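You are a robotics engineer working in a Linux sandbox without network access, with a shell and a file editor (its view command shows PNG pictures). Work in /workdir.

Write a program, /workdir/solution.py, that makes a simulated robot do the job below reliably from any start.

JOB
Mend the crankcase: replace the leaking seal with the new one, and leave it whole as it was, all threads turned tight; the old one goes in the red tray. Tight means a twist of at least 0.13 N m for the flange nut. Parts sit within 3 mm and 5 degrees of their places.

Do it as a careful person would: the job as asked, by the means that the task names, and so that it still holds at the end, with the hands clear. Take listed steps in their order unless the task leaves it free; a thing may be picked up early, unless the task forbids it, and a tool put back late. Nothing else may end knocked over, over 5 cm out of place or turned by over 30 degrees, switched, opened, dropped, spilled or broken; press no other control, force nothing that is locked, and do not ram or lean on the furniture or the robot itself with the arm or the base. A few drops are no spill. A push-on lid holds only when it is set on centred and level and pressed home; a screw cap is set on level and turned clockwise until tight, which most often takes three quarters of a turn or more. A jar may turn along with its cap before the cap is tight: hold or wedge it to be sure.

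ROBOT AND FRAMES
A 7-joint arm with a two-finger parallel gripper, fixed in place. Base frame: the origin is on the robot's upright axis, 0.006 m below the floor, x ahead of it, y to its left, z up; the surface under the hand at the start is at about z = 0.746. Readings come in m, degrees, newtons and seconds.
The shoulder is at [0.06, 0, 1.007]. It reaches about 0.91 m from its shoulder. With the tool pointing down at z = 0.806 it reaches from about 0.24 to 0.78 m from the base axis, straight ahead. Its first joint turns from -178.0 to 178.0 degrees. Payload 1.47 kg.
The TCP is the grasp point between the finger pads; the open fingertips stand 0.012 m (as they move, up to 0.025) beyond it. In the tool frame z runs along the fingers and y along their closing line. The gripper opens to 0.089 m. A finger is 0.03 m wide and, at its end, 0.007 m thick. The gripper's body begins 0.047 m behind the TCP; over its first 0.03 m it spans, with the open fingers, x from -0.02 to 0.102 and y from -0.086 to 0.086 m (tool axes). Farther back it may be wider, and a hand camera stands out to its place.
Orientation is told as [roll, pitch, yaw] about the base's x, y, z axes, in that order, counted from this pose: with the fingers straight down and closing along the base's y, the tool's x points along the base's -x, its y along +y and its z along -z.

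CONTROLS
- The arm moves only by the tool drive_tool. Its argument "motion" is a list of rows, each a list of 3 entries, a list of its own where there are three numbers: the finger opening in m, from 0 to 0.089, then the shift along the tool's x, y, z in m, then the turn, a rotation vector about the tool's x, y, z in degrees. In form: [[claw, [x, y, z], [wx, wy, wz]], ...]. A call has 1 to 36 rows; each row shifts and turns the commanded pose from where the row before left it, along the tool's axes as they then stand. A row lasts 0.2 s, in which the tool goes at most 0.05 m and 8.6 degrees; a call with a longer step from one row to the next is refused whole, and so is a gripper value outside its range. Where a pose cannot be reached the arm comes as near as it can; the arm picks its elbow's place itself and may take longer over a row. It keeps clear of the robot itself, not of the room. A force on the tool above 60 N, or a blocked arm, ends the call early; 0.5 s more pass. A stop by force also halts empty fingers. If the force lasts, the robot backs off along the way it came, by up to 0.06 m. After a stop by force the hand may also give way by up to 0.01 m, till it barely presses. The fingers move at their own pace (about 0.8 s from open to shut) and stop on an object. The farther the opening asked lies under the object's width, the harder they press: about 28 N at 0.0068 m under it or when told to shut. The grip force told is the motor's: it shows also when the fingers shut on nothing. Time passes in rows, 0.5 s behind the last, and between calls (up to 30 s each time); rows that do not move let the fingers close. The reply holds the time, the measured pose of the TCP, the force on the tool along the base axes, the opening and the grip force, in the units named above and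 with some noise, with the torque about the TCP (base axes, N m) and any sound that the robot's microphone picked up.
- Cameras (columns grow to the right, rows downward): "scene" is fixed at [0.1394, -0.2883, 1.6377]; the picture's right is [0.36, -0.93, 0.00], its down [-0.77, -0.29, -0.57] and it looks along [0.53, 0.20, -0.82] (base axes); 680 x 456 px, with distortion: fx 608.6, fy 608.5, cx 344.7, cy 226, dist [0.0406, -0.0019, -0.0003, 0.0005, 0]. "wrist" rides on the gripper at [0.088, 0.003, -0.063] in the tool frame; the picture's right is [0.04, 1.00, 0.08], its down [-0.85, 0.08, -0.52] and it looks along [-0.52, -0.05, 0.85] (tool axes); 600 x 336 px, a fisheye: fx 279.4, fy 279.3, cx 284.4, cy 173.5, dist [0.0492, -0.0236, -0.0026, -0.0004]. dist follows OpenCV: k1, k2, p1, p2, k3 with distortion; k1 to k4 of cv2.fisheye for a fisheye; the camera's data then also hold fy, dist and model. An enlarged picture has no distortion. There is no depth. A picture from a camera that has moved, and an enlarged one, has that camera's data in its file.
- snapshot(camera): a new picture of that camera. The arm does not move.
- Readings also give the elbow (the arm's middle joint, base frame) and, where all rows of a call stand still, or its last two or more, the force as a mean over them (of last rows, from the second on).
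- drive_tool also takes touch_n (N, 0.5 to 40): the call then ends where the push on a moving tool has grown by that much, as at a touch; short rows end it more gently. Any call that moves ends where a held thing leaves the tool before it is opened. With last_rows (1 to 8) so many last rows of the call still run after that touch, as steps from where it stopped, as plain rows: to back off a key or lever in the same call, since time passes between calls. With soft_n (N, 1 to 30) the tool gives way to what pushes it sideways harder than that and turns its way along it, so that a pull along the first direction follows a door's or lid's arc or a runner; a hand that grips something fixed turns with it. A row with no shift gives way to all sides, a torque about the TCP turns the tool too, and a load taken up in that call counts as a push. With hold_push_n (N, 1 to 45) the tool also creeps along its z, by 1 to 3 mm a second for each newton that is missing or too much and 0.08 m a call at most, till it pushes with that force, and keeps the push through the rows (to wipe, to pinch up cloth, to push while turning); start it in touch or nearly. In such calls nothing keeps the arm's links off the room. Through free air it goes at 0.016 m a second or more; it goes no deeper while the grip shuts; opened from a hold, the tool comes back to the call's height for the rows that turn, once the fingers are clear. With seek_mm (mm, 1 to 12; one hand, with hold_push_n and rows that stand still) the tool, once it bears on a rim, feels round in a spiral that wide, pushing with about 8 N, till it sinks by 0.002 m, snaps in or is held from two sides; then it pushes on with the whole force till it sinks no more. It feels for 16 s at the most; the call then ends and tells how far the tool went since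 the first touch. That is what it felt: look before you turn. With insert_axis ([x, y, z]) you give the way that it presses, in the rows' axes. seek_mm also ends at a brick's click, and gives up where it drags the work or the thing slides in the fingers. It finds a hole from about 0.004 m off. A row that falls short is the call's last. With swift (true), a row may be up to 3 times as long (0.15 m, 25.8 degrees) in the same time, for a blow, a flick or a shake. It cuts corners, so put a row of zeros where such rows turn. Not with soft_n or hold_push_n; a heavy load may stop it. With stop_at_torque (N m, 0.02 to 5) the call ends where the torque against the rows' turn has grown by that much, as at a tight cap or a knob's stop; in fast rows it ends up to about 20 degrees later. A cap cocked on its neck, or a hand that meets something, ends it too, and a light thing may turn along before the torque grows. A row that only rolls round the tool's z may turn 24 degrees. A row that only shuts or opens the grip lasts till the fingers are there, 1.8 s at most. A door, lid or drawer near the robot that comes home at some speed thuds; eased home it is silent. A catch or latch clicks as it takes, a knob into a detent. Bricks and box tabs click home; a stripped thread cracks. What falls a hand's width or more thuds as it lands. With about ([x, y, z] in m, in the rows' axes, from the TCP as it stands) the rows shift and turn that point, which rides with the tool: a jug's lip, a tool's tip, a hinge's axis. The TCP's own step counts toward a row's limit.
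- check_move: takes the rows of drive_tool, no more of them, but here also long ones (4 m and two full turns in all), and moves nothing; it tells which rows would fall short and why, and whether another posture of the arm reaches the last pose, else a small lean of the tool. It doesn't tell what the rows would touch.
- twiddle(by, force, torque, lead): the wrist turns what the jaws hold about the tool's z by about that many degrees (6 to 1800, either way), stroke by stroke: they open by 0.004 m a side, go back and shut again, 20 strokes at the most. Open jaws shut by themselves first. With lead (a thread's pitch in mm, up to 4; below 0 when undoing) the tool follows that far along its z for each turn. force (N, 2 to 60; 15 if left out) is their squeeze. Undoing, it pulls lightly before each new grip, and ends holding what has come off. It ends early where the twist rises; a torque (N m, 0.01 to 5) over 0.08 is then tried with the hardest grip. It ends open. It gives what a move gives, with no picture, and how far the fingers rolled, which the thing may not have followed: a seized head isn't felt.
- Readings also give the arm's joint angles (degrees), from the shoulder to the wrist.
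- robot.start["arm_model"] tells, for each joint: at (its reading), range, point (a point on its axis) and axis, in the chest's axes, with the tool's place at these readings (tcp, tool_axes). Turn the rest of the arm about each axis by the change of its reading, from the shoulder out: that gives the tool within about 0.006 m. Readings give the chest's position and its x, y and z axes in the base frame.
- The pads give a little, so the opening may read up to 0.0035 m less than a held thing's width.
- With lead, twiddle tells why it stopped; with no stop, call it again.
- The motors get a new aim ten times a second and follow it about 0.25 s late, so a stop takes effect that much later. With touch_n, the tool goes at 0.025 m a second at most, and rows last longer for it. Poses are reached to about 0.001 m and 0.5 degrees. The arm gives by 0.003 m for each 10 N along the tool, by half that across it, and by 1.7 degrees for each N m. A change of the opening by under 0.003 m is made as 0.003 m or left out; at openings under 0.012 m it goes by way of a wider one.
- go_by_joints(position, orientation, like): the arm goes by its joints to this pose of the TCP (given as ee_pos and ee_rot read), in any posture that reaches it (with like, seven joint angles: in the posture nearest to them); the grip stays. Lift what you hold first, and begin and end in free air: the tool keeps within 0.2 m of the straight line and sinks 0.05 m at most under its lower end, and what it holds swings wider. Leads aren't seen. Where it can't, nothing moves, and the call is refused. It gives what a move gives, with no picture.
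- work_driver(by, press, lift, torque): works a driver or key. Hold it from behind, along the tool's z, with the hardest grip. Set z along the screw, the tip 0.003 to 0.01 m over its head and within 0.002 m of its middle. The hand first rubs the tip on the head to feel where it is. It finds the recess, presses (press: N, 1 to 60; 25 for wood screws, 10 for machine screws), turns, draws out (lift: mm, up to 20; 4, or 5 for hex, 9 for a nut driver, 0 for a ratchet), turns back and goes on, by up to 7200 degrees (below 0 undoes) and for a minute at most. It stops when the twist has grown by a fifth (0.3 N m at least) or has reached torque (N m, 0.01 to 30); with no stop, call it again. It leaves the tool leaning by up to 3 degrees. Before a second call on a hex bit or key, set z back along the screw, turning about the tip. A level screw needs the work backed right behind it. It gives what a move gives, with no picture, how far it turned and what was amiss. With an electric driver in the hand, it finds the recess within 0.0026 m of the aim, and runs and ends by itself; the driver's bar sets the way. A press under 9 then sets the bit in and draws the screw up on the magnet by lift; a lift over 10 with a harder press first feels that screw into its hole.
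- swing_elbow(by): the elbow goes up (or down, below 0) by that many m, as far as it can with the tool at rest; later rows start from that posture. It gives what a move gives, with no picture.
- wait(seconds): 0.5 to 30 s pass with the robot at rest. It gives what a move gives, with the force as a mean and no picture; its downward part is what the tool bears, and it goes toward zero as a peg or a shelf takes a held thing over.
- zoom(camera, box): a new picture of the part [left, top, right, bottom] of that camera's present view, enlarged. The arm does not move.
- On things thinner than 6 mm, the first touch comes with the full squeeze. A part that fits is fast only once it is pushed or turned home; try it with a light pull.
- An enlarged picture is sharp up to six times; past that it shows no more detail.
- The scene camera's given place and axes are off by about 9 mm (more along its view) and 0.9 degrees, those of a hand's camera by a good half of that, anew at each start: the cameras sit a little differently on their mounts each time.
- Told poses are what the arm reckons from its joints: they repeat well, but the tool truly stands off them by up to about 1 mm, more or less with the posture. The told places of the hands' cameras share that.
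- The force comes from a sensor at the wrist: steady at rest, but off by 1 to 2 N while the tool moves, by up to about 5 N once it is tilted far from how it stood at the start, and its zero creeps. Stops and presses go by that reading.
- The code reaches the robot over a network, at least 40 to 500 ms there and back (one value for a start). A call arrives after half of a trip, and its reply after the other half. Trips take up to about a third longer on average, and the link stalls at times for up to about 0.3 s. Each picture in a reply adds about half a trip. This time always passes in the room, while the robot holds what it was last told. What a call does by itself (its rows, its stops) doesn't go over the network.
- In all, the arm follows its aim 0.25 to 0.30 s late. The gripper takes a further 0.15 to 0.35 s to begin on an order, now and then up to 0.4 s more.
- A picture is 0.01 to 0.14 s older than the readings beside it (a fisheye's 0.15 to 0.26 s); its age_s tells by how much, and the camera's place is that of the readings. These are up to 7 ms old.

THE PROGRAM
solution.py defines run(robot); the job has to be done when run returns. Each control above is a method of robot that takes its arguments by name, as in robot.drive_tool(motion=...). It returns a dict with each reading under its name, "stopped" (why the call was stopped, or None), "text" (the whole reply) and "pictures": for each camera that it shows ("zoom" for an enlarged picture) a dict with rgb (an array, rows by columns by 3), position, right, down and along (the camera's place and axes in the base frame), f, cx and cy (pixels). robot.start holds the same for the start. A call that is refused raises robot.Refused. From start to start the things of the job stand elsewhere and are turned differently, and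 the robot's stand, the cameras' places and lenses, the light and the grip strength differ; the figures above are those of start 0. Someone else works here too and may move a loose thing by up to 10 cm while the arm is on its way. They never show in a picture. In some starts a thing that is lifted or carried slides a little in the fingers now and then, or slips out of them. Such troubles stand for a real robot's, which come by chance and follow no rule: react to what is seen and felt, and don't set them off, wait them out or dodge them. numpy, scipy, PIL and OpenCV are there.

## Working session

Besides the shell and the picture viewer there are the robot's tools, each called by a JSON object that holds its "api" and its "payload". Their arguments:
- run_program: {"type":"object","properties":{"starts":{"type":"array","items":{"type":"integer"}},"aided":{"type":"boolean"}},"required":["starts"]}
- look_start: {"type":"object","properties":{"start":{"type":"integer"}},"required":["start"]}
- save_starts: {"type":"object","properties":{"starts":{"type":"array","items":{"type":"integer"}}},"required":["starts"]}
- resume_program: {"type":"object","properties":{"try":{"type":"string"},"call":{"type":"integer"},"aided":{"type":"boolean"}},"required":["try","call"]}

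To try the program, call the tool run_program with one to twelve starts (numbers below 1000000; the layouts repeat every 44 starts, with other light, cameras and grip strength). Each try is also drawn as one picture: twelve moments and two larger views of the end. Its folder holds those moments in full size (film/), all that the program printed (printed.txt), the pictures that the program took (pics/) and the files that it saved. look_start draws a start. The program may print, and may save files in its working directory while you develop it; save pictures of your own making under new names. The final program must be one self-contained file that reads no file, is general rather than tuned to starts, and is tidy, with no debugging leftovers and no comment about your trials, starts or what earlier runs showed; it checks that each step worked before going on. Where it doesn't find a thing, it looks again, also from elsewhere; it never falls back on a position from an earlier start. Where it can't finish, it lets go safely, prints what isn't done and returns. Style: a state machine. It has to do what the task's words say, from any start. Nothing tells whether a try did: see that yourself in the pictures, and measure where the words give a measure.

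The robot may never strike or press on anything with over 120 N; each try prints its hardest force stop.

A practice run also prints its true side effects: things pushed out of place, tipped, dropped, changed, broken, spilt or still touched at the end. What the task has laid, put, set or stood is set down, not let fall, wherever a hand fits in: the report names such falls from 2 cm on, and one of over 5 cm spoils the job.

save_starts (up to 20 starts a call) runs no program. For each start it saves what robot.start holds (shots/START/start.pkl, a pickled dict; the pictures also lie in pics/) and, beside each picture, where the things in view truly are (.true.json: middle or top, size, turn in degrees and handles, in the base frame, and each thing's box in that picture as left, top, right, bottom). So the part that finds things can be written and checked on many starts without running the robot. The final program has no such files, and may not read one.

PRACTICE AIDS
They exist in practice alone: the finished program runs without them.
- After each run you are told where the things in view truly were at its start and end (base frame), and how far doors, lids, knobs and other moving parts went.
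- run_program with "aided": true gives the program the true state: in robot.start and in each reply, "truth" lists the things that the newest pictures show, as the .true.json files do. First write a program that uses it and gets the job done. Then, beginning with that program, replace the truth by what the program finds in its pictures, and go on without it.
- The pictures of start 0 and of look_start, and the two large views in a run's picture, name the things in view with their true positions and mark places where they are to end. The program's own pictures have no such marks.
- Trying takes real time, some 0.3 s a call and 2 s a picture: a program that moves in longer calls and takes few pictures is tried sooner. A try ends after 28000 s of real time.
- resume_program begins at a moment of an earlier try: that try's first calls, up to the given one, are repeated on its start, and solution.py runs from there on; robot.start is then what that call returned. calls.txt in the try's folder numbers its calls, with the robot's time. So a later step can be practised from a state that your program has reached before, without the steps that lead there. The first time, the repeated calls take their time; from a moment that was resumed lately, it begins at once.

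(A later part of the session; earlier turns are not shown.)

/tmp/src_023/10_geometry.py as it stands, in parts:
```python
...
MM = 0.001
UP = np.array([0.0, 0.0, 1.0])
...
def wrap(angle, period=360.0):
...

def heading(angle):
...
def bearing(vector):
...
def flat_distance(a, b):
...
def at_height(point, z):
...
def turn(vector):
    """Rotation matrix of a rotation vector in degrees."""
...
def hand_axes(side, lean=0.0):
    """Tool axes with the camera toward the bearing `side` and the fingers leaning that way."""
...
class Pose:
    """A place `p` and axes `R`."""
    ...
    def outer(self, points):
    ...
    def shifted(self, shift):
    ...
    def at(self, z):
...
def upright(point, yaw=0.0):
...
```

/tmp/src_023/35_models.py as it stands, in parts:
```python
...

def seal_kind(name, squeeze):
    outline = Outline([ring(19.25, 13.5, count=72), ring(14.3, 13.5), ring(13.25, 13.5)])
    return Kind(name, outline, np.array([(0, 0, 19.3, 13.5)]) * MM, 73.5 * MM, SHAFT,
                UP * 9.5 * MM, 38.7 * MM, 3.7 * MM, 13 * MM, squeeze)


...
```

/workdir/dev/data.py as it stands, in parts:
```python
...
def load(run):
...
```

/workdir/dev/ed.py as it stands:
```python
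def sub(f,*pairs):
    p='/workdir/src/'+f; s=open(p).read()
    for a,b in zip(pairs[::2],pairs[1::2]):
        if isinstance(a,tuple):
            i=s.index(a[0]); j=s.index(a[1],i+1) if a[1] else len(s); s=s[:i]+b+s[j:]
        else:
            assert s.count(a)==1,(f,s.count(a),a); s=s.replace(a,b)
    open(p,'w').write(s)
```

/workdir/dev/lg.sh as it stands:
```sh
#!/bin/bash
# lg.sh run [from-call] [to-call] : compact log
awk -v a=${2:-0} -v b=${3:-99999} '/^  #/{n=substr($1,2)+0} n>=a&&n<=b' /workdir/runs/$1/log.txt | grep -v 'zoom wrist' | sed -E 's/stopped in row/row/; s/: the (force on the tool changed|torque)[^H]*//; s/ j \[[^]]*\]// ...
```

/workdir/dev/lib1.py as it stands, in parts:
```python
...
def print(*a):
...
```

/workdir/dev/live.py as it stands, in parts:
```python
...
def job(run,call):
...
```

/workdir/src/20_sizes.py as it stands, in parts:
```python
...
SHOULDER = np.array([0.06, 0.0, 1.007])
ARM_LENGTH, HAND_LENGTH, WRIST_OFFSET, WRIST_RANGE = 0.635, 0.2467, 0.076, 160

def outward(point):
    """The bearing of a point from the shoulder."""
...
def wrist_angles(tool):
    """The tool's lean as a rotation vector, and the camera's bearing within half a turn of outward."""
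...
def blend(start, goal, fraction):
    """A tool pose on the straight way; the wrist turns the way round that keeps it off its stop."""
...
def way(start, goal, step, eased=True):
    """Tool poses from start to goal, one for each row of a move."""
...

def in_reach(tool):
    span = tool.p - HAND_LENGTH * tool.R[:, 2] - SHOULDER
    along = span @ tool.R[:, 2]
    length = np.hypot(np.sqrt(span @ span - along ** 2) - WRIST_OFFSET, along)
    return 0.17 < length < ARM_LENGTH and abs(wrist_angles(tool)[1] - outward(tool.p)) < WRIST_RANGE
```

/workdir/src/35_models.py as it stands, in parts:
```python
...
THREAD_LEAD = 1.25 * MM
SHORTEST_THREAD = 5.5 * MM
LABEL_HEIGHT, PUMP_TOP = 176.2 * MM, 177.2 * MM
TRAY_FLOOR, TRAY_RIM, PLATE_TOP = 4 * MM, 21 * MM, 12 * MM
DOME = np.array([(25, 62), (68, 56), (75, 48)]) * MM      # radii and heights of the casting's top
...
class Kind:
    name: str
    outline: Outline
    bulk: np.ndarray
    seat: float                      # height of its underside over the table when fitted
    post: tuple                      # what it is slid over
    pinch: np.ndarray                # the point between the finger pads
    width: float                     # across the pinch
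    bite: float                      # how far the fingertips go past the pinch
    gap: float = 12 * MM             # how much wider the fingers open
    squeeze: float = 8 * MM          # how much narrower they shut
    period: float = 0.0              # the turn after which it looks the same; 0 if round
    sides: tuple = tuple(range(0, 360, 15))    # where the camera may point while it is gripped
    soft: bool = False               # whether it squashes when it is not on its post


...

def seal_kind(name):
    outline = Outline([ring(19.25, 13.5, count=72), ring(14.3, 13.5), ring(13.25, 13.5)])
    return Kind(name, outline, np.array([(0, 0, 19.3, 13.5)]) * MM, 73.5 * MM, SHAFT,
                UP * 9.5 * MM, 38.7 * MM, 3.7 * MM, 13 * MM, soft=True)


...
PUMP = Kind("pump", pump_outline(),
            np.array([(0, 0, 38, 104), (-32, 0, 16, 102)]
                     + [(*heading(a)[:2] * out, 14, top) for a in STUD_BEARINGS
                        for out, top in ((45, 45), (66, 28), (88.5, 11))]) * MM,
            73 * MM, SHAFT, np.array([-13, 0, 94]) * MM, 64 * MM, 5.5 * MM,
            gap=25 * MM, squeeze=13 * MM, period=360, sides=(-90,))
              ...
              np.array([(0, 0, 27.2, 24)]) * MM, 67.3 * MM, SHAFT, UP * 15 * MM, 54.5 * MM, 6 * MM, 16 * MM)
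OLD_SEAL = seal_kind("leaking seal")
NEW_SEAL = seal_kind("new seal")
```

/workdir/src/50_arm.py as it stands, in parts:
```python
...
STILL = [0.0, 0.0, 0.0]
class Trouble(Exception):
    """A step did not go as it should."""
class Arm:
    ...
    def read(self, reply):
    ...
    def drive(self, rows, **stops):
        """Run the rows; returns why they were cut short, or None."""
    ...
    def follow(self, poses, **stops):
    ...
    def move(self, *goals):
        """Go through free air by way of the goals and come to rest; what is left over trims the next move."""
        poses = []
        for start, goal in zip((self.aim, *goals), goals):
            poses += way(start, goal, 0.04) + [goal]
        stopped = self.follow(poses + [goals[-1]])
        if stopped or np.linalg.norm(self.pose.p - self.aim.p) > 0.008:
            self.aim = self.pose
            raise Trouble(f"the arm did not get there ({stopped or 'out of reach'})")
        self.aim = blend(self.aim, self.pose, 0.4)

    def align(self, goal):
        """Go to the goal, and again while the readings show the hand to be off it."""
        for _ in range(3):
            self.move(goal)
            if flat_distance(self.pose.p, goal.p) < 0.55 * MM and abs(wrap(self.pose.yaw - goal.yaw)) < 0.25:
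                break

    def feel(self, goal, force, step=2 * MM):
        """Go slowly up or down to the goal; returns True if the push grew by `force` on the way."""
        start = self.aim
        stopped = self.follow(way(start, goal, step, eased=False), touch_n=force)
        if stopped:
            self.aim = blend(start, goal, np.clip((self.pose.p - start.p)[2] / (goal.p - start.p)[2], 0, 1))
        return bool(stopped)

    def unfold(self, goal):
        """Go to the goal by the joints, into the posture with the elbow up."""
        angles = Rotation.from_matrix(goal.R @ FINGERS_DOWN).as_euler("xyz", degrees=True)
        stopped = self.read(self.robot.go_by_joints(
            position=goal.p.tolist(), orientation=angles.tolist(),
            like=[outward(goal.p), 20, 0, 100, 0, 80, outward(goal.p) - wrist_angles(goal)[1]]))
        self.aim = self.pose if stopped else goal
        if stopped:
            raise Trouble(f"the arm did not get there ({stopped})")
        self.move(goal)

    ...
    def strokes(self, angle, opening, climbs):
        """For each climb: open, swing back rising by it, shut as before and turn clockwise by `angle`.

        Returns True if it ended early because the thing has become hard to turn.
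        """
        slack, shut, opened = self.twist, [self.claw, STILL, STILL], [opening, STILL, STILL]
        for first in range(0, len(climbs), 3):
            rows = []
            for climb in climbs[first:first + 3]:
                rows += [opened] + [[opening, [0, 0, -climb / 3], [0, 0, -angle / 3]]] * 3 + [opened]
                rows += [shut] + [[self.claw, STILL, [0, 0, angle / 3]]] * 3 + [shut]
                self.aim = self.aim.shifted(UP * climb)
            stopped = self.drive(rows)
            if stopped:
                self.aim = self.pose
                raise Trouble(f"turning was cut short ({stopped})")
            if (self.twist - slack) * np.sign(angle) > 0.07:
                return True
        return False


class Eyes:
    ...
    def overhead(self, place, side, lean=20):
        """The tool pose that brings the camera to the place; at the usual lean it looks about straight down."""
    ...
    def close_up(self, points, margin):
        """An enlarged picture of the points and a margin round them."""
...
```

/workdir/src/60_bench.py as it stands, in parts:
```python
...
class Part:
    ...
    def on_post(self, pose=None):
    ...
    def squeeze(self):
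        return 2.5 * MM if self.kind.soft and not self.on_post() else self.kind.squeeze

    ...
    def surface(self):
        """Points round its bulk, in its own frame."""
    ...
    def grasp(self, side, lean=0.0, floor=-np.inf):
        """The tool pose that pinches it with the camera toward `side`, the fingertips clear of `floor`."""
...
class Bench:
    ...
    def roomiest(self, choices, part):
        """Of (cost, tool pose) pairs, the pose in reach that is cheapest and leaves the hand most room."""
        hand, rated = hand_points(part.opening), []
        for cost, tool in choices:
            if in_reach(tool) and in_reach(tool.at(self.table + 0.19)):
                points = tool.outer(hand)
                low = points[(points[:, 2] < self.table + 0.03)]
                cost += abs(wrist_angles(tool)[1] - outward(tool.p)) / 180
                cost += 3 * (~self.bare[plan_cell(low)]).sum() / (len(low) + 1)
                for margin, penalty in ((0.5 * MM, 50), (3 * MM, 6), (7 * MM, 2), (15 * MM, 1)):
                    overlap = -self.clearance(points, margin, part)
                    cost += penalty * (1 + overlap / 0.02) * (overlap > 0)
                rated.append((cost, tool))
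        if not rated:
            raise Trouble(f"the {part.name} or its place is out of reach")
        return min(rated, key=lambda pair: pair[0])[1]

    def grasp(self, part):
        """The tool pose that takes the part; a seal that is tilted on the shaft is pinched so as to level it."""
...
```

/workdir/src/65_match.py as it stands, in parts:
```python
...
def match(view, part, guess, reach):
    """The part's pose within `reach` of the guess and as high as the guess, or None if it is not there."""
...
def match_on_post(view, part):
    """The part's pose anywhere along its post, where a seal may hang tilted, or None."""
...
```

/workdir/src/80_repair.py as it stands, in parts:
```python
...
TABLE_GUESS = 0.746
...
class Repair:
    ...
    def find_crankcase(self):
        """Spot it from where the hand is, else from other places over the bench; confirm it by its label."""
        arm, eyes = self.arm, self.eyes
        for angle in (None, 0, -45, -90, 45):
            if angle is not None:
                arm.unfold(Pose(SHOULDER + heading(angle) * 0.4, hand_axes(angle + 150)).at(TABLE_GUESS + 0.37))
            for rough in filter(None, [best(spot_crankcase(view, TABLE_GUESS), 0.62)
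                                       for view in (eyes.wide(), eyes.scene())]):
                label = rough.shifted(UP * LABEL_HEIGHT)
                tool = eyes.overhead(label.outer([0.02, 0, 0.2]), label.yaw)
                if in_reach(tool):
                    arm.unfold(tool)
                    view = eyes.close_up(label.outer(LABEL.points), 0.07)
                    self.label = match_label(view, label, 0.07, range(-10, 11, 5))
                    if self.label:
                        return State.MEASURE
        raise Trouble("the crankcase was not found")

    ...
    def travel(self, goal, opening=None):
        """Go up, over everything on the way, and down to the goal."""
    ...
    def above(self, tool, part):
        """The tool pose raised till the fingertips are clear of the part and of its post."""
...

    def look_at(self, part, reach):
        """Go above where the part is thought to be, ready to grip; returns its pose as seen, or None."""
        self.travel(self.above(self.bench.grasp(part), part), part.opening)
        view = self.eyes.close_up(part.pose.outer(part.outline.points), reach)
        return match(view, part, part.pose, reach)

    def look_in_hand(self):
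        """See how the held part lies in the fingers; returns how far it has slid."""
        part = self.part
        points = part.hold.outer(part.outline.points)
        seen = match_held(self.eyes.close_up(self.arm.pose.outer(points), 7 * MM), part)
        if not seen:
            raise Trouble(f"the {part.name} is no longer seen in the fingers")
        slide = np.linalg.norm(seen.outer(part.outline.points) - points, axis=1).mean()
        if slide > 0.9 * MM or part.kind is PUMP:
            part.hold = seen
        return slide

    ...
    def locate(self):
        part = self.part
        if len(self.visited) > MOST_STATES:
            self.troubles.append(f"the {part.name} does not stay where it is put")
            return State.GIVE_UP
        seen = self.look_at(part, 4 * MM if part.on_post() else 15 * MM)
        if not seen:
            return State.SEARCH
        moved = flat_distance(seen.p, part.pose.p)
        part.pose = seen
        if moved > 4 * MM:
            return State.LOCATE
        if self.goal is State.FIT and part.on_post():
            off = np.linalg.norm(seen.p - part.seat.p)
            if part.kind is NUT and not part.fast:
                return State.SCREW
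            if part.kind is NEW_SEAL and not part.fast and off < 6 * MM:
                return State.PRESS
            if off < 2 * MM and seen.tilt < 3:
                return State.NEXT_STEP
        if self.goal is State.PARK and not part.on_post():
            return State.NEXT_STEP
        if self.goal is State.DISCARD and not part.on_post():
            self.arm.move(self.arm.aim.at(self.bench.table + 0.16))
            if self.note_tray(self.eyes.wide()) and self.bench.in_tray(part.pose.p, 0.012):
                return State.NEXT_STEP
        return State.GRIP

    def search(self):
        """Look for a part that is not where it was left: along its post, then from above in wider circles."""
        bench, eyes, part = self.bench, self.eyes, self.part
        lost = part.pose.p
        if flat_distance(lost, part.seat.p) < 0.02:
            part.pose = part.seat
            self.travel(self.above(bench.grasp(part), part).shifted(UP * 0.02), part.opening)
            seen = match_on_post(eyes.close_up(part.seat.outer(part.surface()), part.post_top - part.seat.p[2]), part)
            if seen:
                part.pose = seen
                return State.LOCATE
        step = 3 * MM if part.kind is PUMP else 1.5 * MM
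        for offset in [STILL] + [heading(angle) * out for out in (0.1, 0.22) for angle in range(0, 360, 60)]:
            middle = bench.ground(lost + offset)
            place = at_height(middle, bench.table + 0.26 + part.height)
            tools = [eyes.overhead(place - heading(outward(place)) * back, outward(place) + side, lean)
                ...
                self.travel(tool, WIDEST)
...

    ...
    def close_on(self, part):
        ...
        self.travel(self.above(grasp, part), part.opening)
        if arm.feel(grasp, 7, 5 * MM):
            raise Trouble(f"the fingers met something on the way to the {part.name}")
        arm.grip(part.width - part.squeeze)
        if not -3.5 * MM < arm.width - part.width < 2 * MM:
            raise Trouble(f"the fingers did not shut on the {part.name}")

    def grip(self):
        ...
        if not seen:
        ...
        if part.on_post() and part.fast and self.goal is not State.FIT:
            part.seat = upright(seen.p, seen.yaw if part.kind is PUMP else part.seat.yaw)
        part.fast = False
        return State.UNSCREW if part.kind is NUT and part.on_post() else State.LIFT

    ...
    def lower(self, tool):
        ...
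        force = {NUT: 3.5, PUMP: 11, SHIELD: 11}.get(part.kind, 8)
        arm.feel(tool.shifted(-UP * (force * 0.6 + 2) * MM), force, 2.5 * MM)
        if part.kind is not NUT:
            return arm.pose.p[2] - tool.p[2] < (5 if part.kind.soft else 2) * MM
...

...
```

```bash
cd /workdir && dev/lg.sh 025_start58 14 28; dev/lg.sh 025_start61 18 26; ls dev shots | head -120
```

```text
 #14 t34 12 [664.2,-122.2,987.1] [0.0,0.0,-56.7] F [-0.1,-0.2,-0.1] T -0.02 w 0.0 23.1
 #16 t40 25 [664.5,-122.5,987.3] [-0.2,0.2,-176.7] F [0.0,-0.4,-0.1] T -0.02 w 0.0 22.4
 #18 t42 3 [663.9,-118.4,972.7] [-0.2,0.2,-176.7] F [-0.1,-0.3,0.2] T -0.02 w 0.0 21.9
 #19 t46 35 {'touch': 4} [663.7,-118.1,944.1] [-0.2,0.2,-176.7] F [-0.5,-0.1,0.6] T -0.02 w 0.0 22.7 STOP row 17
 #20 t48 3 [664.0,-117.9,964.2] [-0.1,0.0,-176.7] F [-0.2,-0.3,0.0] T -0.01 w 0.0 22.9
 BA [0.6,-3.71,-3.38,-0.09,0.03,0.14,-0.76,3.93,0.0,0.02] res [0.03,0.02,0.19,0.17,0.21] sd [1.11,0.92,0.55,0.28,0.39,0.2,0.12,0.12,2.0,4.0]
 #21 t55 35 [624.0,-197.8,891.6] [-0.1,0.0,33.0] F [0.0,-0.2,0.0] T -0.02 w 22.0 0.0
 match nut score [0.91] guess [624.0,-197.4,834.7] -> ([626.8,-192.9,834.7],-114.7,0) true [625.0,-194.0] foot 0.837 tilt 0 yaw -87.0
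 #23 t60 18 [623.5,-197.7,891.9] [0.1,0.1,93.1] F [-0.2,-0.1,0.1] T -0.02 w 22.0 0.1
 match nut score [0.87] guess [624.0,-197.4,834.7] -> ([624.8,-192.6,834.7],-112.0,0) true [625.0,-194.0] foot 0.837 tilt 0 yaw -87.0
 #25 t64 22 [742.8,-117.5,958.7] [0.1,0.0,149.8] F [0.1,-0.7,0.1] T -0.01 w 22.0 0.0
TROUBLE the arm did not get there (out of reach)
 mount [0.6,-3.71,-3.38] [-0.09,0.03,0.14] case [663.9,-118.4,743.5] 3.19 scale 1.0002
STATE RECOVER None None call 25 t 63.9
 #26 t65 7 [741.0,-117.9,969.7] [0.1,0.4,149.7] F [-0.1,-0.3,0.1] T -0.01 w 22.0 0.0
TROUBLE the arm did not get there (out of reach)
STATE RECOVER None None call 26 t 64.9
 #27 t66 6 [738.6,-116.6,976.8] [0.0,0.5,149.7] F [-0.2,0.0,-0.1] T -0.02 w 22.0 0.1
TROUBLE the arm did not get there (out of reach)
STATE RECOVER None None call 27 t 66.2
 #28 t67 6 [737.4,-116.5,983.1] [-0.1,0.5,149.7] F [-0.3,-0.2,0.2] T -0.02 w 22.0 0.1
TROUBLE the arm did not get there (out of reach)
STATE RECOVER None None call 28 t 67.0
MEM 187
 #18 t45 3 [647.7,-179.1,972.2] [-0.3,0.1,176.5] F [-0.3,0.0,0.0] T 0.01 w 0.0 22.7
 #19 t49 35 {'touch': 4} [647.4,-179.1,948.7] [-0.3,0.0,176.5] F [-0.2,0.2,0.6] T 0.0 w 0.0 22.8 STOP row 15
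 #20 t50 3 [647.4,-178.7,969.0] [0.1,0.0,176.4] F [0.4,-0.2,-0.1] T -0.01 w 0.0 22.7
 BA [-4.26,-2.91,5.93,-0.07,-0.07,-0.0,-2.56,2.69,0.0,-0.03] res [0.09,0.08,0.13,0.12,0.08] sd [1.01,0.82,0.5,0.28,0.39,0.2,0.11,0.12,2.0,4.0]
 #21 t58 35 [598.7,-253.5,895.6] [0.2,-0.1,26.3] F [-0.1,-0.3,-0.1] T 0.01 w 22.0 0.0
 match nut score [0.94] guess [598.7,-253.0,839.3] -> ([595.9,-255.2,839.3],-123.6,0) true [597.0,-255.0] foot 0.836 tilt 0 yaw -94.0
 #23 t63 18 [598.5,-253.7,896.1] [0.1,0.2,86.3] F [-0.2,-0.5,0.0] T 0.0 w 22.0 0.1
 match nut score [0.93] guess [598.7,-253.0,839.3] -> ([597.2,-256.2,839.3],-122.9,0) true [597.0,-255.0] foot 0.836 tilt 0 yaw -94.0
 #25 t68 22 [726.2,-188.8,963.7] [0.0,0.1,142.5] F [0.0,-0.5,-0.2] T 0.0 w 22.0 0.1
TROUBLE the arm did not get there (out of reach)
 mount [-4.26,-2.91,5.93] [-0.07,-0.07,-0.0] case [647.7,-179.3,748.1] -3.59 scale 0.9997
STATE RECOVER None None call 25 t 67.6
 #26 t68 6 [724.8,-188.3,968.1] [0.0,0.1,142.5] F [0.1,-0.3,-0.2] T 0.0 w 22.0 0.0
TROUBLE the arm did not get there (out of reach)
STATE RECOVER None None call 26 t 68.5
dev:
build.py
cal1.py
data.py
dims.py
ed.py
layout.py
lg.sh
lib0.py
lib1.py
live.py
mont.py
off.py
ortho.py
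regress.py
rp.py
sum.py
survey.py
survey.txt
t_bare.py
t_err.py
t_oval.py
t_spot.py
t_tray.py
thr.py
wrap.py

shots:
0
1
10
11
12
13
14
15
16
17
18
19
2
20
21
22
23
24
25
26
27
28
29
3
30
31
32
33
34
35
36
37
38
39
4
40
41
42
43
44
45
46
47
5
6
7
8
88
89
9
```

```bash
cd /workdir && dev/lg.sh 025_start66 240 264; dev/lg.sh 025_start69 250 266;  dev/lg.sh 025_start59 244 262
```

```text
 held new seal score [0.93] d ([-0.18,0.06,-0.15],[-0.0,2.6,0.0]) [258.6,-309.7,766.2] true [260.0,-309.0] foot 0.767 tilt 0 yaw 136.0
 #241 t827 15 {'touch': 3.5} [258.9,-309.2,779.0] [0.1,23.7,89.9] F [-0.7,-0.5,-0.8] T 0.05 w 38.5 2.0 STOP row 11
 #242 t828 2 [258.9,-309.2,779.1] [0.1,23.7,89.9] F [-0.6,-0.5,-0.4] T 0.05 w 53.2 0.1
 #243 t830 4 [258.6,-309.3,813.4] [-0.1,23.7,89.9] F [-0.8,-0.3,-0.5] T 0.05 w 53.2 0.1
STATE LOCATE new seal FIT call 243 t 829.9
 #244 t834 17 [258.7,-310.3,809.9] [0.1,0.3,119.9] F [-0.2,-0.5,-0.2] T 0.01 w 53.2 0.0
 match new seal score [0.94] guess [258.6,-309.2,748.5] -> ([258.4,-308.4,748.5],-90.0,0) true [260.0,-308.0] foot 0.75 tilt 0 yaw 135.0
STATE GRIP new seal FIT call 245 t 834.3
 #246 t836 3 [258.6,-308.8,809.1] [0.1,0.3,119.9] F [-0.3,-0.7,-0.2] T 0.02 w 53.2 0.0
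 #247 t838 7 {'touch': 7} [258.4,-308.2,778.6] [-0.3,-0.2,120.2] F [-0.3,-0.7,-0.3] T 0.01 w 53.2 0.0
 #248 t840 2 [258.5,-308.2,777.8] [-0.4,-0.1,120.2] F [-0.2,-0.6,-0.3] T 0.0 w 38.1 2.6
 match new seal score [0.79] guess [258.4,-308.4,748.5] -> ([258.3,-308.0,748.5],-60.0,0) true [260.0,-308.0] foot 0.75 tilt 0 yaw 135.0
STATE LIFT new seal FIT call 249 t 840.1
 #250 t842 3 [258.4,-308.2,789.9] [-0.3,-0.2,120.2] F [-0.1,-0.7,-0.8] T 0.01 w 38.1 2.0
STATE FIT new seal FIT call 250 t 841.7
 #251 t847 22 [547.7,-288.8,923.9] [-0.5,-0.2,166.6] F [0.0,-0.5,-0.4] T 0.01 w 38.1 1.9
 held new seal score [0.89] d ([-0.12,-0.27,0.2],[0.0,1.6,-0.0]) [548.1,-288.3,894.1] true [550.0,-287.0] foot 0.895 tilt 0 yaw -178.0
 #253 t849 3 [547.7,-288.7,924.0] [-0.4,-0.2,166.6] F [-0.2,-0.5,-0.4] T 0.01 w 38.1 1.8
 #254 t851 31 {'touch': 8} [547.7,-290.0,909.2] [-0.2,-0.1,166.6] F [0.1,-1.1,-0.1] T 0.01 w 39.2 4.9 STOP row 7: the held thing left the tool; the commanded pose is now the measured one
TROUBLE the part slipped out of the fingers
STATE RECOVER new seal FIT call 254 t 851.2
 #255 t853 2 [547.7,-290.0,909.2] [-0.2,-0.1,166.6] F [-0.2,-0.5,-0.3] T 0.01 w 52.8 0.1
 #256 t854 3 [547.6,-289.8,927.7] [-0.2,-0.1,166.6] F [0.0,-0.5,-0.6] T 0.0 w 53.2 0.1
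STATE LOCATE new seal FIT call 256 t 854.0
 #257 t855 3 [547.9,-290.1,927.4] [-0.2,-0.1,166.1] F [-0.1,-0.7,-0.4] T 0.0 w 53.2 0.0
 match new seal score [0.61] guess [547.6,-290.4,879.6] -> ([550.4,-290.4,879.6],-13.5,0) true [549.0,-289.0] foot 0.877 tilt 13 yaw -177.0
STATE GRIP new seal FIT call 258 t 855.2
 #259 t857 3 [551.0,-290.6,926.7] [-0.2,-0.1,166.1] F [-0.3,-0.5,-0.4] T 0.0 w 53.2 0.1
 #260 t858 4 {'touch': 7} [549.6,-290.3,909.1] [0.1,0.2,166.6] F [-0.1,-0.6,-0.2] T 0.01 w 52.8 0.0
 #261 t860 2 [549.7,-290.3,909.4] [0.1,0.2,166.6] F [0.0,-0.6,0.2] T 0.01 w 39.2 18.2
 match new seal score [0.53] guess [550.4,-290.4,879.6] -> None true [549.0,-289.0] foot 0.877 tilt 13 yaw -178.0
TROUBLE the new seal was not seen between the fingers
STATE RECOVER new seal FIT call 262 t 860.0
 #263 t862 2 [549.7,-290.3,909.4] [0.1,0.2,166.6] F [-0.2,-0.5,-0.2] T 0.01 w 52.8 0.2
 #264 t863 3 [550.5,-290.0,927.0] [0.1,0.2,166.6] F [-0.1,-0.5,-0.4] T 0.01 w 52.8 0.1
STATE LOCATE new seal FIT call 264 t 863.2
 #250 t964 7 {'touch': 7} [726.3,-133.8,775.8] [-0.2,0.2,165.1] F [-1.2,-0.1,0.8] T -0.02 w 51.6 0.0
 #251 t966 2 [726.4,-133.4,775.8] [-0.2,0.2,165.1] F [-0.5,-0.3,0.8] T -0.01 w 37.6 2.1
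 match new seal score [0.83] guess [726.1,-133.3,746.0] -> ([725.7,-132.9,746.0],-15.0,0)
STATE LIFT new seal FIT call 252 t 966.1
 #253 t968 3 [726.4,-133.2,787.3] [-0.2,0.2,165.1] F [-0.6,-0.4,0.2] T -0.02 w 37.6 1.7
STATE FIT new seal FIT call 253 t 968.4
 #254 t973 18 [552.9,-78.1,916.7] [-0.1,0.0,-179.9] F [-0.4,-0.4,0.5] T -0.01 w 37.6 1.8
 held new seal score [0.86] d ([-0.04,-0.02,0.02],[-0.2,0.6,0.0]) [552.2,-77.8,886.9]
 #256 t976 3 [553.4,-79.1,916.7] [-0.1,0.0,-180.0] F [-0.5,0.1,0.4] T -0.02 w 37.6 2.1
 #257 t978 30 {'touch': 8} [553.4,-78.6,902.7] [-0.1,0.0,-179.9] F [-0.4,-0.3,0.4] T -0.01 w 37.6 1.9 STOP row 6: the held thing left the tool; the commanded pose is now the measured one
TROUBLE the part slipped out of the fingers
STATE RECOVER new seal FIT call 257 t 978.0
 #258 t980 2 [553.4,-78.6,902.5] [-0.1,0.0,-180.0] F [-0.4,-0.1,0.5] T -0.01 w 52.0 0.0
 #259 t981 3 [553.8,-79.1,919.7] [-0.1,0.0,-179.9] F [-0.8,0.0,0.4] T -0.01 w 52.0 0.1
STATE LOCATE new seal FIT call 259 t 981.4
 #260 t983 3 [553.8,-79.1,919.6] [-0.1,0.0,-180.0] F [-0.7,0.0,0.3] T -0.01 w 52.0 0.1
 match new seal score [0.02] guess [553.1,-78.7,872.5] -> None
STATE SEARCH new seal FIT call 261 t 982.9
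 #262 t986 5 [552.9,-78.5,935.0] [-0.1,0.0,-180.0] F [-0.5,0.0,0.3] T -0.01 w 52.0 0.1
 on_post new seal [0.91] [1.3,0.3,3.0]
STATE LOCATE new seal FIT call 263 t 985.6
 #264 t989 5 [554.0,-78.2,915.6] [-0.1,0.0,-179.9] F [-0.5,-0.1,0.5] T -0.01 w 52.0 0.1
 match new seal score [0.91] guess [554.3,-78.3,823.0] -> ([554.2,-78.3,823.0],0.1,0)
STATE PRESS new seal FIT call 265 t 988.8
 #266 t991 4 [552.6,-78.0,915.4] [0.3,0.2,170.9] F [-0.6,-0.1,0.4] T -0.01 w 24.8 0.1
 match new seal score [0.93] guess [476.6,27.3,742.3] -> ([476.7,27.0,742.3],-30.0,0) true [476.0,28.0] foot 0.742 tilt 0 yaw 62.0
STATE LIFT new seal FIT call 244 t 953.0
 #245 t955 3 [476.6,27.3,784.0] [0.1,0.0,150.0] F [-0.7,0.2,0.3] T 0.01 w 36.0 3.3
STATE FIT new seal FIT call 245 t 955.4
 #246 t960 19 [586.2,-170.9,906.1] [0.2,0.2,168.3] F [-0.2,0.0,0.4] T 0.02 w 36.0 2.8
 held new seal score [0.9] d ([-0.01,-0.01,-0.44],[-0.1,0.2,-0.0]) [586.7,-171.8,877.7] true [586.0,-171.0] foot 0.877 tilt 0 yaw 81.0
 #248 t963 3 [586.2,-171.0,906.1] [-0.1,-0.2,168.8] F [-0.4,0.0,0.4] T 0.02 w 36.0 2.4
 #249 t965 3 [586.2,-171.0,906.1] [-0.1,-0.2,168.8] F [-0.3,0.2,0.3] T 0.02 w 36.0 2.3
 #250 t966 3 [586.1,-171.0,906.0] [0.2,0.2,168.3] F [-0.3,0.1,0.0] T 0.02 w 36.0 3.4
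 #251 t970 29 {'touch': 8} [587.0,-171.7,881.1] [0.2,0.1,168.3] F [1.1,-0.4,-0.7] T 0.02 w 37.7 9.6 STOP row 13
 #252 t972 4 {'touch': 25} [586.6,-171.4,896.9] [0.2,0.1,168.3] F [-0.2,-0.1,0.1] T 0.01 w 37.7 9.5
 held new seal score [0.9] d ([-0.12,0.03,-1.71],[0.2,1.8,0.0]) [587.1,-172.2,869.7] true [586.0,-172.0] foot 0.869 tilt 1 yaw 81.0
 #254 t975 3 [587.3,-171.7,897.0] [0.3,-1.7,168.3] F [-0.1,0.3,0.5] T 0.02 w 37.7 9.3
 #255 t977 3 [587.2,-171.7,897.0] [0.3,-1.6,168.3] F [0.0,0.2,0.6] T 0.02 w 37.7 9.5
 #256 t978 3 [587.2,-171.7,897.1] [0.1,-1.9,168.8] F [1.9,-1.3,2.3] T 0.02 w 37.7 9.3
 #257 t984 26 {'touch': 8} [587.2,-171.9,842.4] [0.0,-2.1,168.8] F [1.0,-0.7,1.8] T 0.02 w 37.7 9.6 STOP row 26
 #258 t986 2 [586.7,-171.5,842.0] [0.3,-1.7,168.8] F [-0.4,0.2,0.3] T 0.02 w 50.3 0.3
 #259 t988 5 [586.5,-171.9,906.5] [0.3,-1.7,168.8] F [-0.5,0.3,0.4] T 0.02 w 50.3 0.0
STATE LOCATE new seal FIT call 259 t 988.2
 #260 t990 3 [586.9,-172.1,905.8] [-0.1,-0.3,168.8] F [-0.4,0.3,0.5] T 0.02 w 50.3 0.1
 match new seal score [0.93] guess [586.4,-171.9,815.2] -> ([587.0,-172.3,815.2],-11.1,0) true [586.0,-172.0] foot 0.815 tilt 0 yaw 81.0
STATE PRESS new seal FIT call 261 t 989.8
 #262 t992 4 [586.9,-172.6,905.9] [0.0,-0.1,161.8] F [-0.4,0.2,0.6] T 0.01 w 24.5 0.0
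```

```bash
cd /workdir/dev && cat off.py | head -30 && cat > t_reach.py <<'E'
from off import *
import json,glob
def length(tool):
    span = tool.p - HAND_LENGTH * tool.R[:, 2] - SHOULDER
    along = span @ tool.R[:, 2]
    return np.hypot(np.sqrt(span @ span - along ** 2) - WRIST_OFFSET, along)
out=[]
for d in glob.glob('/workdir/shots/*'):
    n=int(d.split('/')[-1]); T=[]
    for f in glob.glob(d+'/**/*.true.json',recursive=True):
        t=json.load(open(f)); T+= t if isinstance(t,list) else t.get('things',[])
    nuts=[t for t in T if t['name']=='flange nut']
    if not nuts: print('none',n); continue
    t=max(nuts,key=lambda t:flat_distance(t['centre'],SHOULDER)); p=np.array([*t['centre'][:2],t['foot_top_z'][0]])
    L=[length(Pose(p+UP*dz,hand_axes(0))) for dz in (0.0272,0.042,0.06,0.13)]
    out.append((round(flat_distance(p,SHOULDER),3),n,len(nuts),np.round(p,3).tolist(),np.round(L,3).tolist()))
for o in sorted(out,reverse=True)[:14]: print(o)
print([o for o in out if o[1] in (0,44,88,1,45,89)])
E
python3 t_reach.py
```

```text
import sys,glob; sys.path.insert(0,'/workdir/dev')
from data import *
for _f in sorted(glob.glob('/workdir/src/*.py')): exec(compile(open(_f).read(),_f,'exec'))
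def toolpose(e): return Pose(e['p'],Rotation.from_euler('xyz',e['rot'],degrees=True).as_matrix()@FINGERS_DOWN)
def draw(v,items,k=1,crop=None):
    im=cv2.resize(v.rgb,None,fx=k,fy=k,interpolation=cv2.INTER_CUBIC)
    im=np.clip(im*(110/max(40,im.mean())),0,255).astype(np.uint8)
    for o,p in items:
        X=p.outer(o.points); m=o.exposed(p.inner(v.pose.p))&v.shows(X)
        for u in (v.project(X[m])+0.5)*k-0.5: cv2.circle(im,tuple(int(round(a*8)) for a in u),8,(0,255,0),-1,cv2.LINE_AA,3)
    if crop:
        c=(v.project(items[0][1].outer(items[0][0].points)).mean(0)*k); im=cv2.getRectSubPix(im,(crop,crop),(float(round(c[0])),float(round(c[1]))))
    return im
(0.716, 36, 6, [0.766, -0.119, 0.818], [0.646, 0.648, 0.651, 0.667])
(0.705, 31, 6, [0.728, -0.225, 0.84], [0.638, 0.641, 0.644, 0.663])
(0.702, 17, 6, [0.737, -0.185, 0.836], [0.634, 0.637, 0.64, 0.659])
(0.699, 43, 6, [0.756, 0.065, 0.828], [0.63, 0.633, 0.636, 0.654])
(0.697, 14, 6, [0.748, -0.114, 0.837], [0.63, 0.633, 0.636, 0.655])
(0.695, 41, 6, [0.744, -0.125, 0.836], [0.628, 0.63, 0.634, 0.653])
(0.692, 42, 6, [0.752, 0.023, 0.83], [0.624, 0.626, 0.63, 0.648])
(0.69, 30, 6, [0.744, 0.092, 0.831], [0.622, 0.624, 0.628, 0.646])
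(0.685, 24, 6, [0.728, 0.151, 0.827], [0.616, 0.618, 0.622, 0.64])
(0.683, 37, 6, [0.568, -0.456, 0.824], [0.613, 0.616, 0.619, 0.637])
(0.682, 46, 6, [0.271, -0.649, 0.833], [0.615, 0.617, 0.621, 0.639])
(0.682, 2, 6, [0.271, -0.649, 0.833], [0.615, 0.617, 0.621, 0.639])
(0.68, 20, 6, [0.703, -0.222, 0.833], [0.612, 0.615, 0.619, 0.637])
(0.679, 88, 6, [0.706, -0.21, 0.836], [0.612, 0.615, 0.618, 0.637])
[(0.623, 89, 6, [0.651, -0.196, 0.824], [0.554, 0.557, 0.56, 0.58]), (0.679, 0, 6, [0.706, -0.21, 0.836], [0.612, 0.615, 0.618, 0.637]), (0.679, 44, 6, [0.706, -0.21, 0.836], [0.612, 0.615, 0.618, 0.637]), (0.679, 88, 6, [0.706, -0.21, 0.836], [0.612, 0.615, 0.618, 0.637]), (0.623, 45, 6, [0.651, -0.196, 0.824], [0.554, 0.557, 0.56, 0.58]), (0.623, 1, 6, [0.651, -0.196, 0.824], [0.554, 0.557, 0.56, 0.58])]
```

```bash
cd /workdir && python3 - <<'E'
import glob,re
for run in sorted(glob.glob('runs/02[2-5]*')):
    L=open(run+'/log.txt').read().split('\n'); st=''; prev=None; sc=None; old=None; held=None
    for l in L:
        if l.startswith('STATE'): st=l
        if l.startswith('  mount'): sc=float(l.split()[-1]); case=eval(re.search(r'case (\[.*?\])',l).group(1))
        if 'GRIP leaking' in st and l.startswith('    match') and '-> (' in l: old=eval(re.search(r'-> \((\[.*?\])',l).group(1))
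        m=re.search(r' w (\S+) (\S+) ',l)
        if m and st.startswith('STATE FIT new seal') and "'touch': 8" in l:
            print(run[5:],'s',sc,'nom %.1f'%(38.7*sc),'before',prev,'after',m.groups(),'old-case',old and [round(a-b,1) for a,b in zip(old[:2],case)],l[l.find('STOP'):][:60] if 'STOP' in l else ''); break
        if m: prev=m.groups()
E
```

```text
022_start49 s 0.988 nom 38.2 before ('36.7', '3.8') after ('38.7', '9.6') old-case [0.3, -0.4] STOP stopped in row 9: the force on the tool changed by as m
022_start54 s 0.9806 nom 37.9 before ('36.4', '2.3') after ('37.2', '5.0') old-case [0.6, 0.1] STOP stopped in row 29: the force on the tool changed by as 
023_start20 s 1.042 nom 40.3 before ('38.9', '3.1') after ('40.9', '8.1') old-case [0.5, -0.1] STOP stopped in row 8: the force on the tool changed by as m
023_start44 s 0.9986 nom 38.6 before ('37.6', '2.8') after ('39.3', '8.8') old-case [-0.2, 0.4] STOP stopped in row 30: the force on the tool changed by as 
023_start47 s 0.9998 nom 38.7 before ('37.1', '2.4') after ('38.8', '6.6') old-case [1.1, -0.6] STOP stopped in row 30: the force on the tool changed by as 
023_start48 s 1.0225 nom 39.6 before ('38.4', '2.6') after ('40.0', '6.7') old-case [0.2, 0.1] STOP stopped in row 30: the force on the tool changed by as 
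023_start50 s 0.9671 nom 37.4 before ('36.1', '3.2') after ('37.5', '6.3') old-case [0.4, -0.2] STOP stopped in row 29: the force on the tool changed by as 
023_start51 s 1.0127 nom 39.2 before ('38.0', '2.0') after ('39.6', '7.5') old-case [0.1, -0.2] STOP stopped in row 30: the force on the tool changed by as 
023_start52 s 1.0421 nom 40.3 before ('38.5', '2.1') after ('39.5', '6.4') old-case [0.5, 0.0] STOP stopped in row 30: the force on the tool changed by as 
023_start53 s 0.9866 nom 38.2 before ('36.8', '2.8') after ('37.6', '5.3') old-case [-0.4, 0.1] STOP stopped in row 29: the force on the tool changed by as 
023_start55 s 0.9848 nom 38.1 before ('36.7', '2.4') after ('36.7', '3.5') old-case [0.4, 0.2] STOP stopped in row 15: the held thing left the tool; the co
023_start56 s 0.9834 nom 38.1 before ('36.8', '2.7') after ('38.3', '5.8') old-case [0.2, 0.1] STOP stopped in row 29: the force on the tool changed by as 
023_start57 s 1.0395 nom 40.2 before ('38.8', '2.6') after ('40.0', '5.9') old-case [0.5, 0.0] STOP stopped in row 30: the force on the tool changed by as Traceback (most recent call last):
  File "<stdin>", line 10, in <module>
TypeError: unsupported operand type(s) for *: 'float' and 'NoneType'
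```

```bash
cd /workdir && dev/lg.sh 025_start60 314 322; cd dev && python3 - <<'E'
from ed import sub
sub('20_sizes.py',
 'ARM_LENGTH, HAND_LENGTH, WRIST_OFFSET, WRIST_RANGE = 0.635,','ARM_LENGTH, HAND_LENGTH, WRIST_OFFSET, WRIST_RANGE = 0.644,',
 ('def in_reach(tool):',None),'''def overreach(tool):
    """By how much the wrist would stand farther from the shoulder than the arm is long."""
    span = tool.p - HAND_LENGTH * tool.R[:, 2] - SHOULDER
    along = span @ tool.R[:, 2]
    return np.hypot(np.sqrt(span @ span - along ** 2) - WRIST_OFFSET, along) - ARM_LENGTH


def in_reach(tool):
    return -0.47 < overreach(tool) < -0.009 and abs(wrist_angles(tool)[1] - outward(tool.p)) < WRIST_RANGE


def reachable(tool):
    """The tool pose, leaned outward about the fingertips as far as it takes for the arm to get there."""
    tips = tool.outer([0, 0, 0.025])
    for _ in range(4):
        tilt = turn(heading(outward(tips) - 90) * np.degrees(max(0, overreach(tool)) / (HAND_LENGTH + 0.025)))
        tool = Pose(tips + tilt @ (tool.p - tips), tilt @ tool.R)
    return tool


''')
sub('50_arm.py',
 '''        poses = []
        for start, goal in zip((self.aim, *goals), goals):''','''        poses, goals = [], [reachable(goal) for goal in goals]
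        for start, goal in zip((self.aim, *goals), goals):''',
 '''        for _ in range(3):
            self.move(goal)
''','''        goal = reachable(goal)
        for _ in range(3):
            self.move(goal)
''',
 '''        start = self.aim
        stopped = self.follow(way(''','''        start, goal = self.aim, reachable(goal)
        stopped = self.follow(way(''',
 '''    def unfold(self, goal):''','''    def wiggle(self, goal):
        """Creep to the goal, turning to and fro about the tool's axis."""
        poses = [blend(self.aim, goal, row / 36) @ upright(STILL, 16 * np.sin(row * np.pi / 6)) for row in range(1, 37)]
        if self.follow(poses, touch_n=15):
            self.aim = self.pose

    def unfold(self, goal):''',
 ('        slack, shut, opened = self.twist','            stopped = self.drive(rows)'),
'''        slack, shut, opened = self.twist, [self.claw, STILL, STILL], [opening, STILL, STILL]
        back, ahead = [0, 0, -angle / 3], [0, 0, angle / 3]
        for first in range(0, len(climbs), 3):
            rows = []
            for climb in climbs[first:first + 3]:
                rise = (UP * climb @ self.aim.R).tolist()
                rows += [opened, [opening, rise, back], [opening, STILL, back], [opening, STILL, back], opened]
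                rows += [shut] + [[self.claw, STILL, ahead]] * 3 + [shut]
                self.aim = self.aim.shifted(UP * climb)
''')
sub('60_bench.py','if in_reach(tool) and in_reach(tool.at(self.table + 0.19)):','if in_reach(tool):',
 'return 2.5 * MM if self.kind.soft','return LIGHT_SQUEEZE if self.kind.soft')
sub('35_models.py','SHORTEST_THREAD = 5.5 * MM\n','SHORTEST_THREAD = 5.5 * MM\nFIRM_SQUEEZE, LIGHT_SQUEEZE = 8 * MM, 2.5 * MM\n',
 'squeeze: float = 8 * MM          #','squeeze: float = FIRM_SQUEEZE    #',
 'def seal_kind(name):','def seal_kind(name, squeeze):','13 * MM, soft=True)','13 * MM, squeeze, soft=True)',
 'seal_kind("leaking seal")','seal_kind("leaking seal", FIRM_SQUEEZE)','seal_kind("new seal")','seal_kind("new seal", LIGHT_SQUEEZE)')
E
```

```text
 match spacer score [0.8] guess [589.3,21.2,813.8] -> ([589.9,21.0,813.8],-108.6,0) true [590.0,21.0] foot 0.813 tilt 0 yaw 143.0
STATE NEXT_STEP spacer FIT call 314 t 951.2
STATE LOCATE spacer FIT call 314 t 951.2
 #315 t958 27 [402.2,-52.3,788.0] [0.3,-0.2,165.1] F [0.2,0.8,0.9] T 0.01 w 30.4 0.1
 match spacer score [0.86] guess [402.3,-52.7,731.6] -> ([402.5,-52.5,731.6],120.2,0) true [402.0,-52.0] foot 0.731 tilt 0 yaw -93.0
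STATE GRIP spacer FIT call 316 t 958.0
 #317 t960 3 [402.1,-52.4,788.2] [-0.2,0.3,165.1] F [0.0,0.8,0.7] T 0.01 w 30.4 0.1
 #318 t963 7 {'touch': 7} [402.6,-52.3,756.3] [-0.2,-0.2,165.6] F [0.3,0.7,1.3] T 0.01 w 30.4 0.0 STOP row 7
TROUBLE the fingers met something on the way to the spacer
STATE RECOVER spacer FIT call 318 t 962.7
 #319 t964 2 [402.4,-52.2,756.3] [-0.2,-0.2,165.6] F [0.1,0.9,1.2] T 0.01 w 30.4 0.0
 #320 t965 4 [402.5,-52.4,786.5] [-0.2,-0.2,165.6] F [0.1,1.0,0.8] T 0.0 w 30.4 0.1
STATE LOCATE spacer FIT call 320 t 965.3
 #321 t967 3 [402.5,-52.9,786.9] [0.1,0.0,165.3] F [0.0,0.9,0.7] T 0.0 w 30.4 0.1
 match spacer score [0.86] guess [402.5,-52.5,731.6] -> ([402.7,-52.7,731.6],120.2,0) true [402.0,-52.0] foot 0.731 tilt 0 yaw -93.0
STATE GRIP spacer FIT call 322 t 967.0
```

```bash
cd /workdir/dev && python3 - <<'E'
from ed import sub
sub('80_repair.py',
 ('    def look_at(self, part, reach):','    def look_in_hand'),'''    def look_at(self, part):
        """Go above where the part is thought to be, ready to grip; returns its pose as seen, or None."""
        reach = 4 * MM if part.on_post() else 15 * MM
        self.travel(self.above(self.bench.grasp(part), part), part.opening)
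        view = self.eyes.close_up(part.pose.outer(part.outline.points), reach)
        return match(view, part, part.pose, reach)

    def look_along_post(self, part):
        """Go above the part's post; returns the part's pose if it is anywhere on it, or None."""
        self.travel(Pose(part.seat.p, hand_axes(part.side)).at(max(part.post_top, part.seat.p[2] + part.height) + 0.055),
                    part.opening)
        view = self.eyes.close_up(part.seat.outer(part.surface()), part.post_top - part.seat.p[2])
        return match_on_post(view, part)

''',
 '''        seen = self.look_at(part, 4 * MM if part.on_post() else 15 * MM)
''','''        may_hang = part.kind.soft and part.on_post() and part.pose.p[2] > part.seat.p[2] + 6 * MM
        seen = self.look_along_post(part) if may_hang else self.look_at(part)
''',
 ('            part.pose = part.seat\n            self.travel','            if seen:'),'''            seen = self.look_along_post(part)
''',
 '''        if arm.feel(grasp, 7, 5 * MM):
            raise Trouble(f"the fingers met something on the way to the {part.name}")
''','''        if arm.feel(grasp, 7, 5 * MM):
            if arm.pose.p[2] > grasp.p[2] + MM:
                raise Trouble(f"the fingers met something on the way to the {part.name}")
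            arm.move(arm.aim.shifted(UP * MM))
''',
 '''            part.seat = upright(seen.p, seen.yaw if part.kind is PUMP else part.seat.yaw)
''','''            part.seat = upright(seen.p, seen.yaw if part.kind is PUMP else part.seat.yaw)
            self.bench.new_seal.seat = self.bench.old_seal.seat
''',
 '''        arm.feel(tool.shifted(-UP * (force * 0.6 + 2) * MM), force, 2.5 * MM)
''','''        if part.kind.soft:
            arm.wiggle(tool.at(max(tool.p[2] + 6 * MM, arm.aim.p[2] - 0.02)))
        arm.feel(tool.shifted(-UP * (force * 0.6 + 2) * MM), force, 2.5 * MM)
''')
E
cat > t_reach2.py <<'E'
from live import *
import json
j=job('025_start69',100); e=j.eyes
for n in range(44):
    T=[]
    for f in glob.glob(f'/workdir/shots/{n}/**/*.true.json',recursive=True):
        t=json.load(open(f)); T+= t if isinstance(t,list) else t.get('things',[])
    nuts={tuple(t['centre']) for t in T if t['name']=='flange nut'}
    c=np.mean(list(nuts),0); far=max(nuts,key=lambda p:np.hypot(*p[:2])); yaw=bearing(far-c)
    label=upright(at_height(c,TABLE_GUESS+LABEL_HEIGHT),yaw)
    tool=e.overhead(label.outer([0.02,0,0.2]),label.yaw)
    print(n,round(overreach(tool),3),round(wrap(yaw-outward(c))),end=' | ')
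t=Pose([0.77,-0.119,0.95],hand_axes(20)); r=reachable(t); print(overreach(t),overreach(r),wrist_angles(r))
E
python3 t_reach2.py
```

```text
0 -0.188 7 | 1 -0.234 9 | 2 -0.17 22 | 3 -0.234 13 | 4 -0.248 9 | 5 -0.19 6 | 6 -0.193 19 | 7 -0.187 12 | 8 -0.249 4 | 9 -0.245 8 | 10 -0.246 9 | 11 -0.236 3 | 12 -0.25 14 | 13 -0.213 12 | 14 -0.164 14 | 15 -0.22 7 | 16 -0.211 1 | 17 -0.166 13 | 18 -0.196 10 | 19 -0.215 14 | 20 -0.185 14 | 21 -0.201 9 | 22 -0.203 17 | 23 -0.208 9 | 24 -0.189 0 | 25 -0.264 9 | 26 -0.234 2 | 27 -0.214 6 | 28 -0.246 12 | 29 -0.217 3 | 30 -0.176 7 | 31 -0.167 6 | 32 -0.219 0 | 33 -0.219 5 | 34 -0.229 0 | 35 -0.218 -1 | 36 -0.15 12 | 37 -0.189 1 | 38 -0.241 15 | 39 -0.241 20 | 40 -0.249 12 | 41 -0.173 4 | 42 -0.175 4 | 43 -0.172 10 | 0.02726579177392907 -0.001015124560671099 (array([-0.95043803, -5.67068067,  0.        ]), 19.999999999999993)
```

```bash
cd /workdir && python3 - <<'E'
import sys; sys.path.insert(0,'dev')
from ed import sub
sub('80_repair.py','''            self.bench.new_seal.seat = self.bench.old_seal.seat
''','''        if part.kind is OLD_SEAL:
            self.bench.new_seal.seat = part.seat
''')
E
python3 dev/build.py dev "len(job.troubles)>3" && echo ok
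```

```text
ok
```

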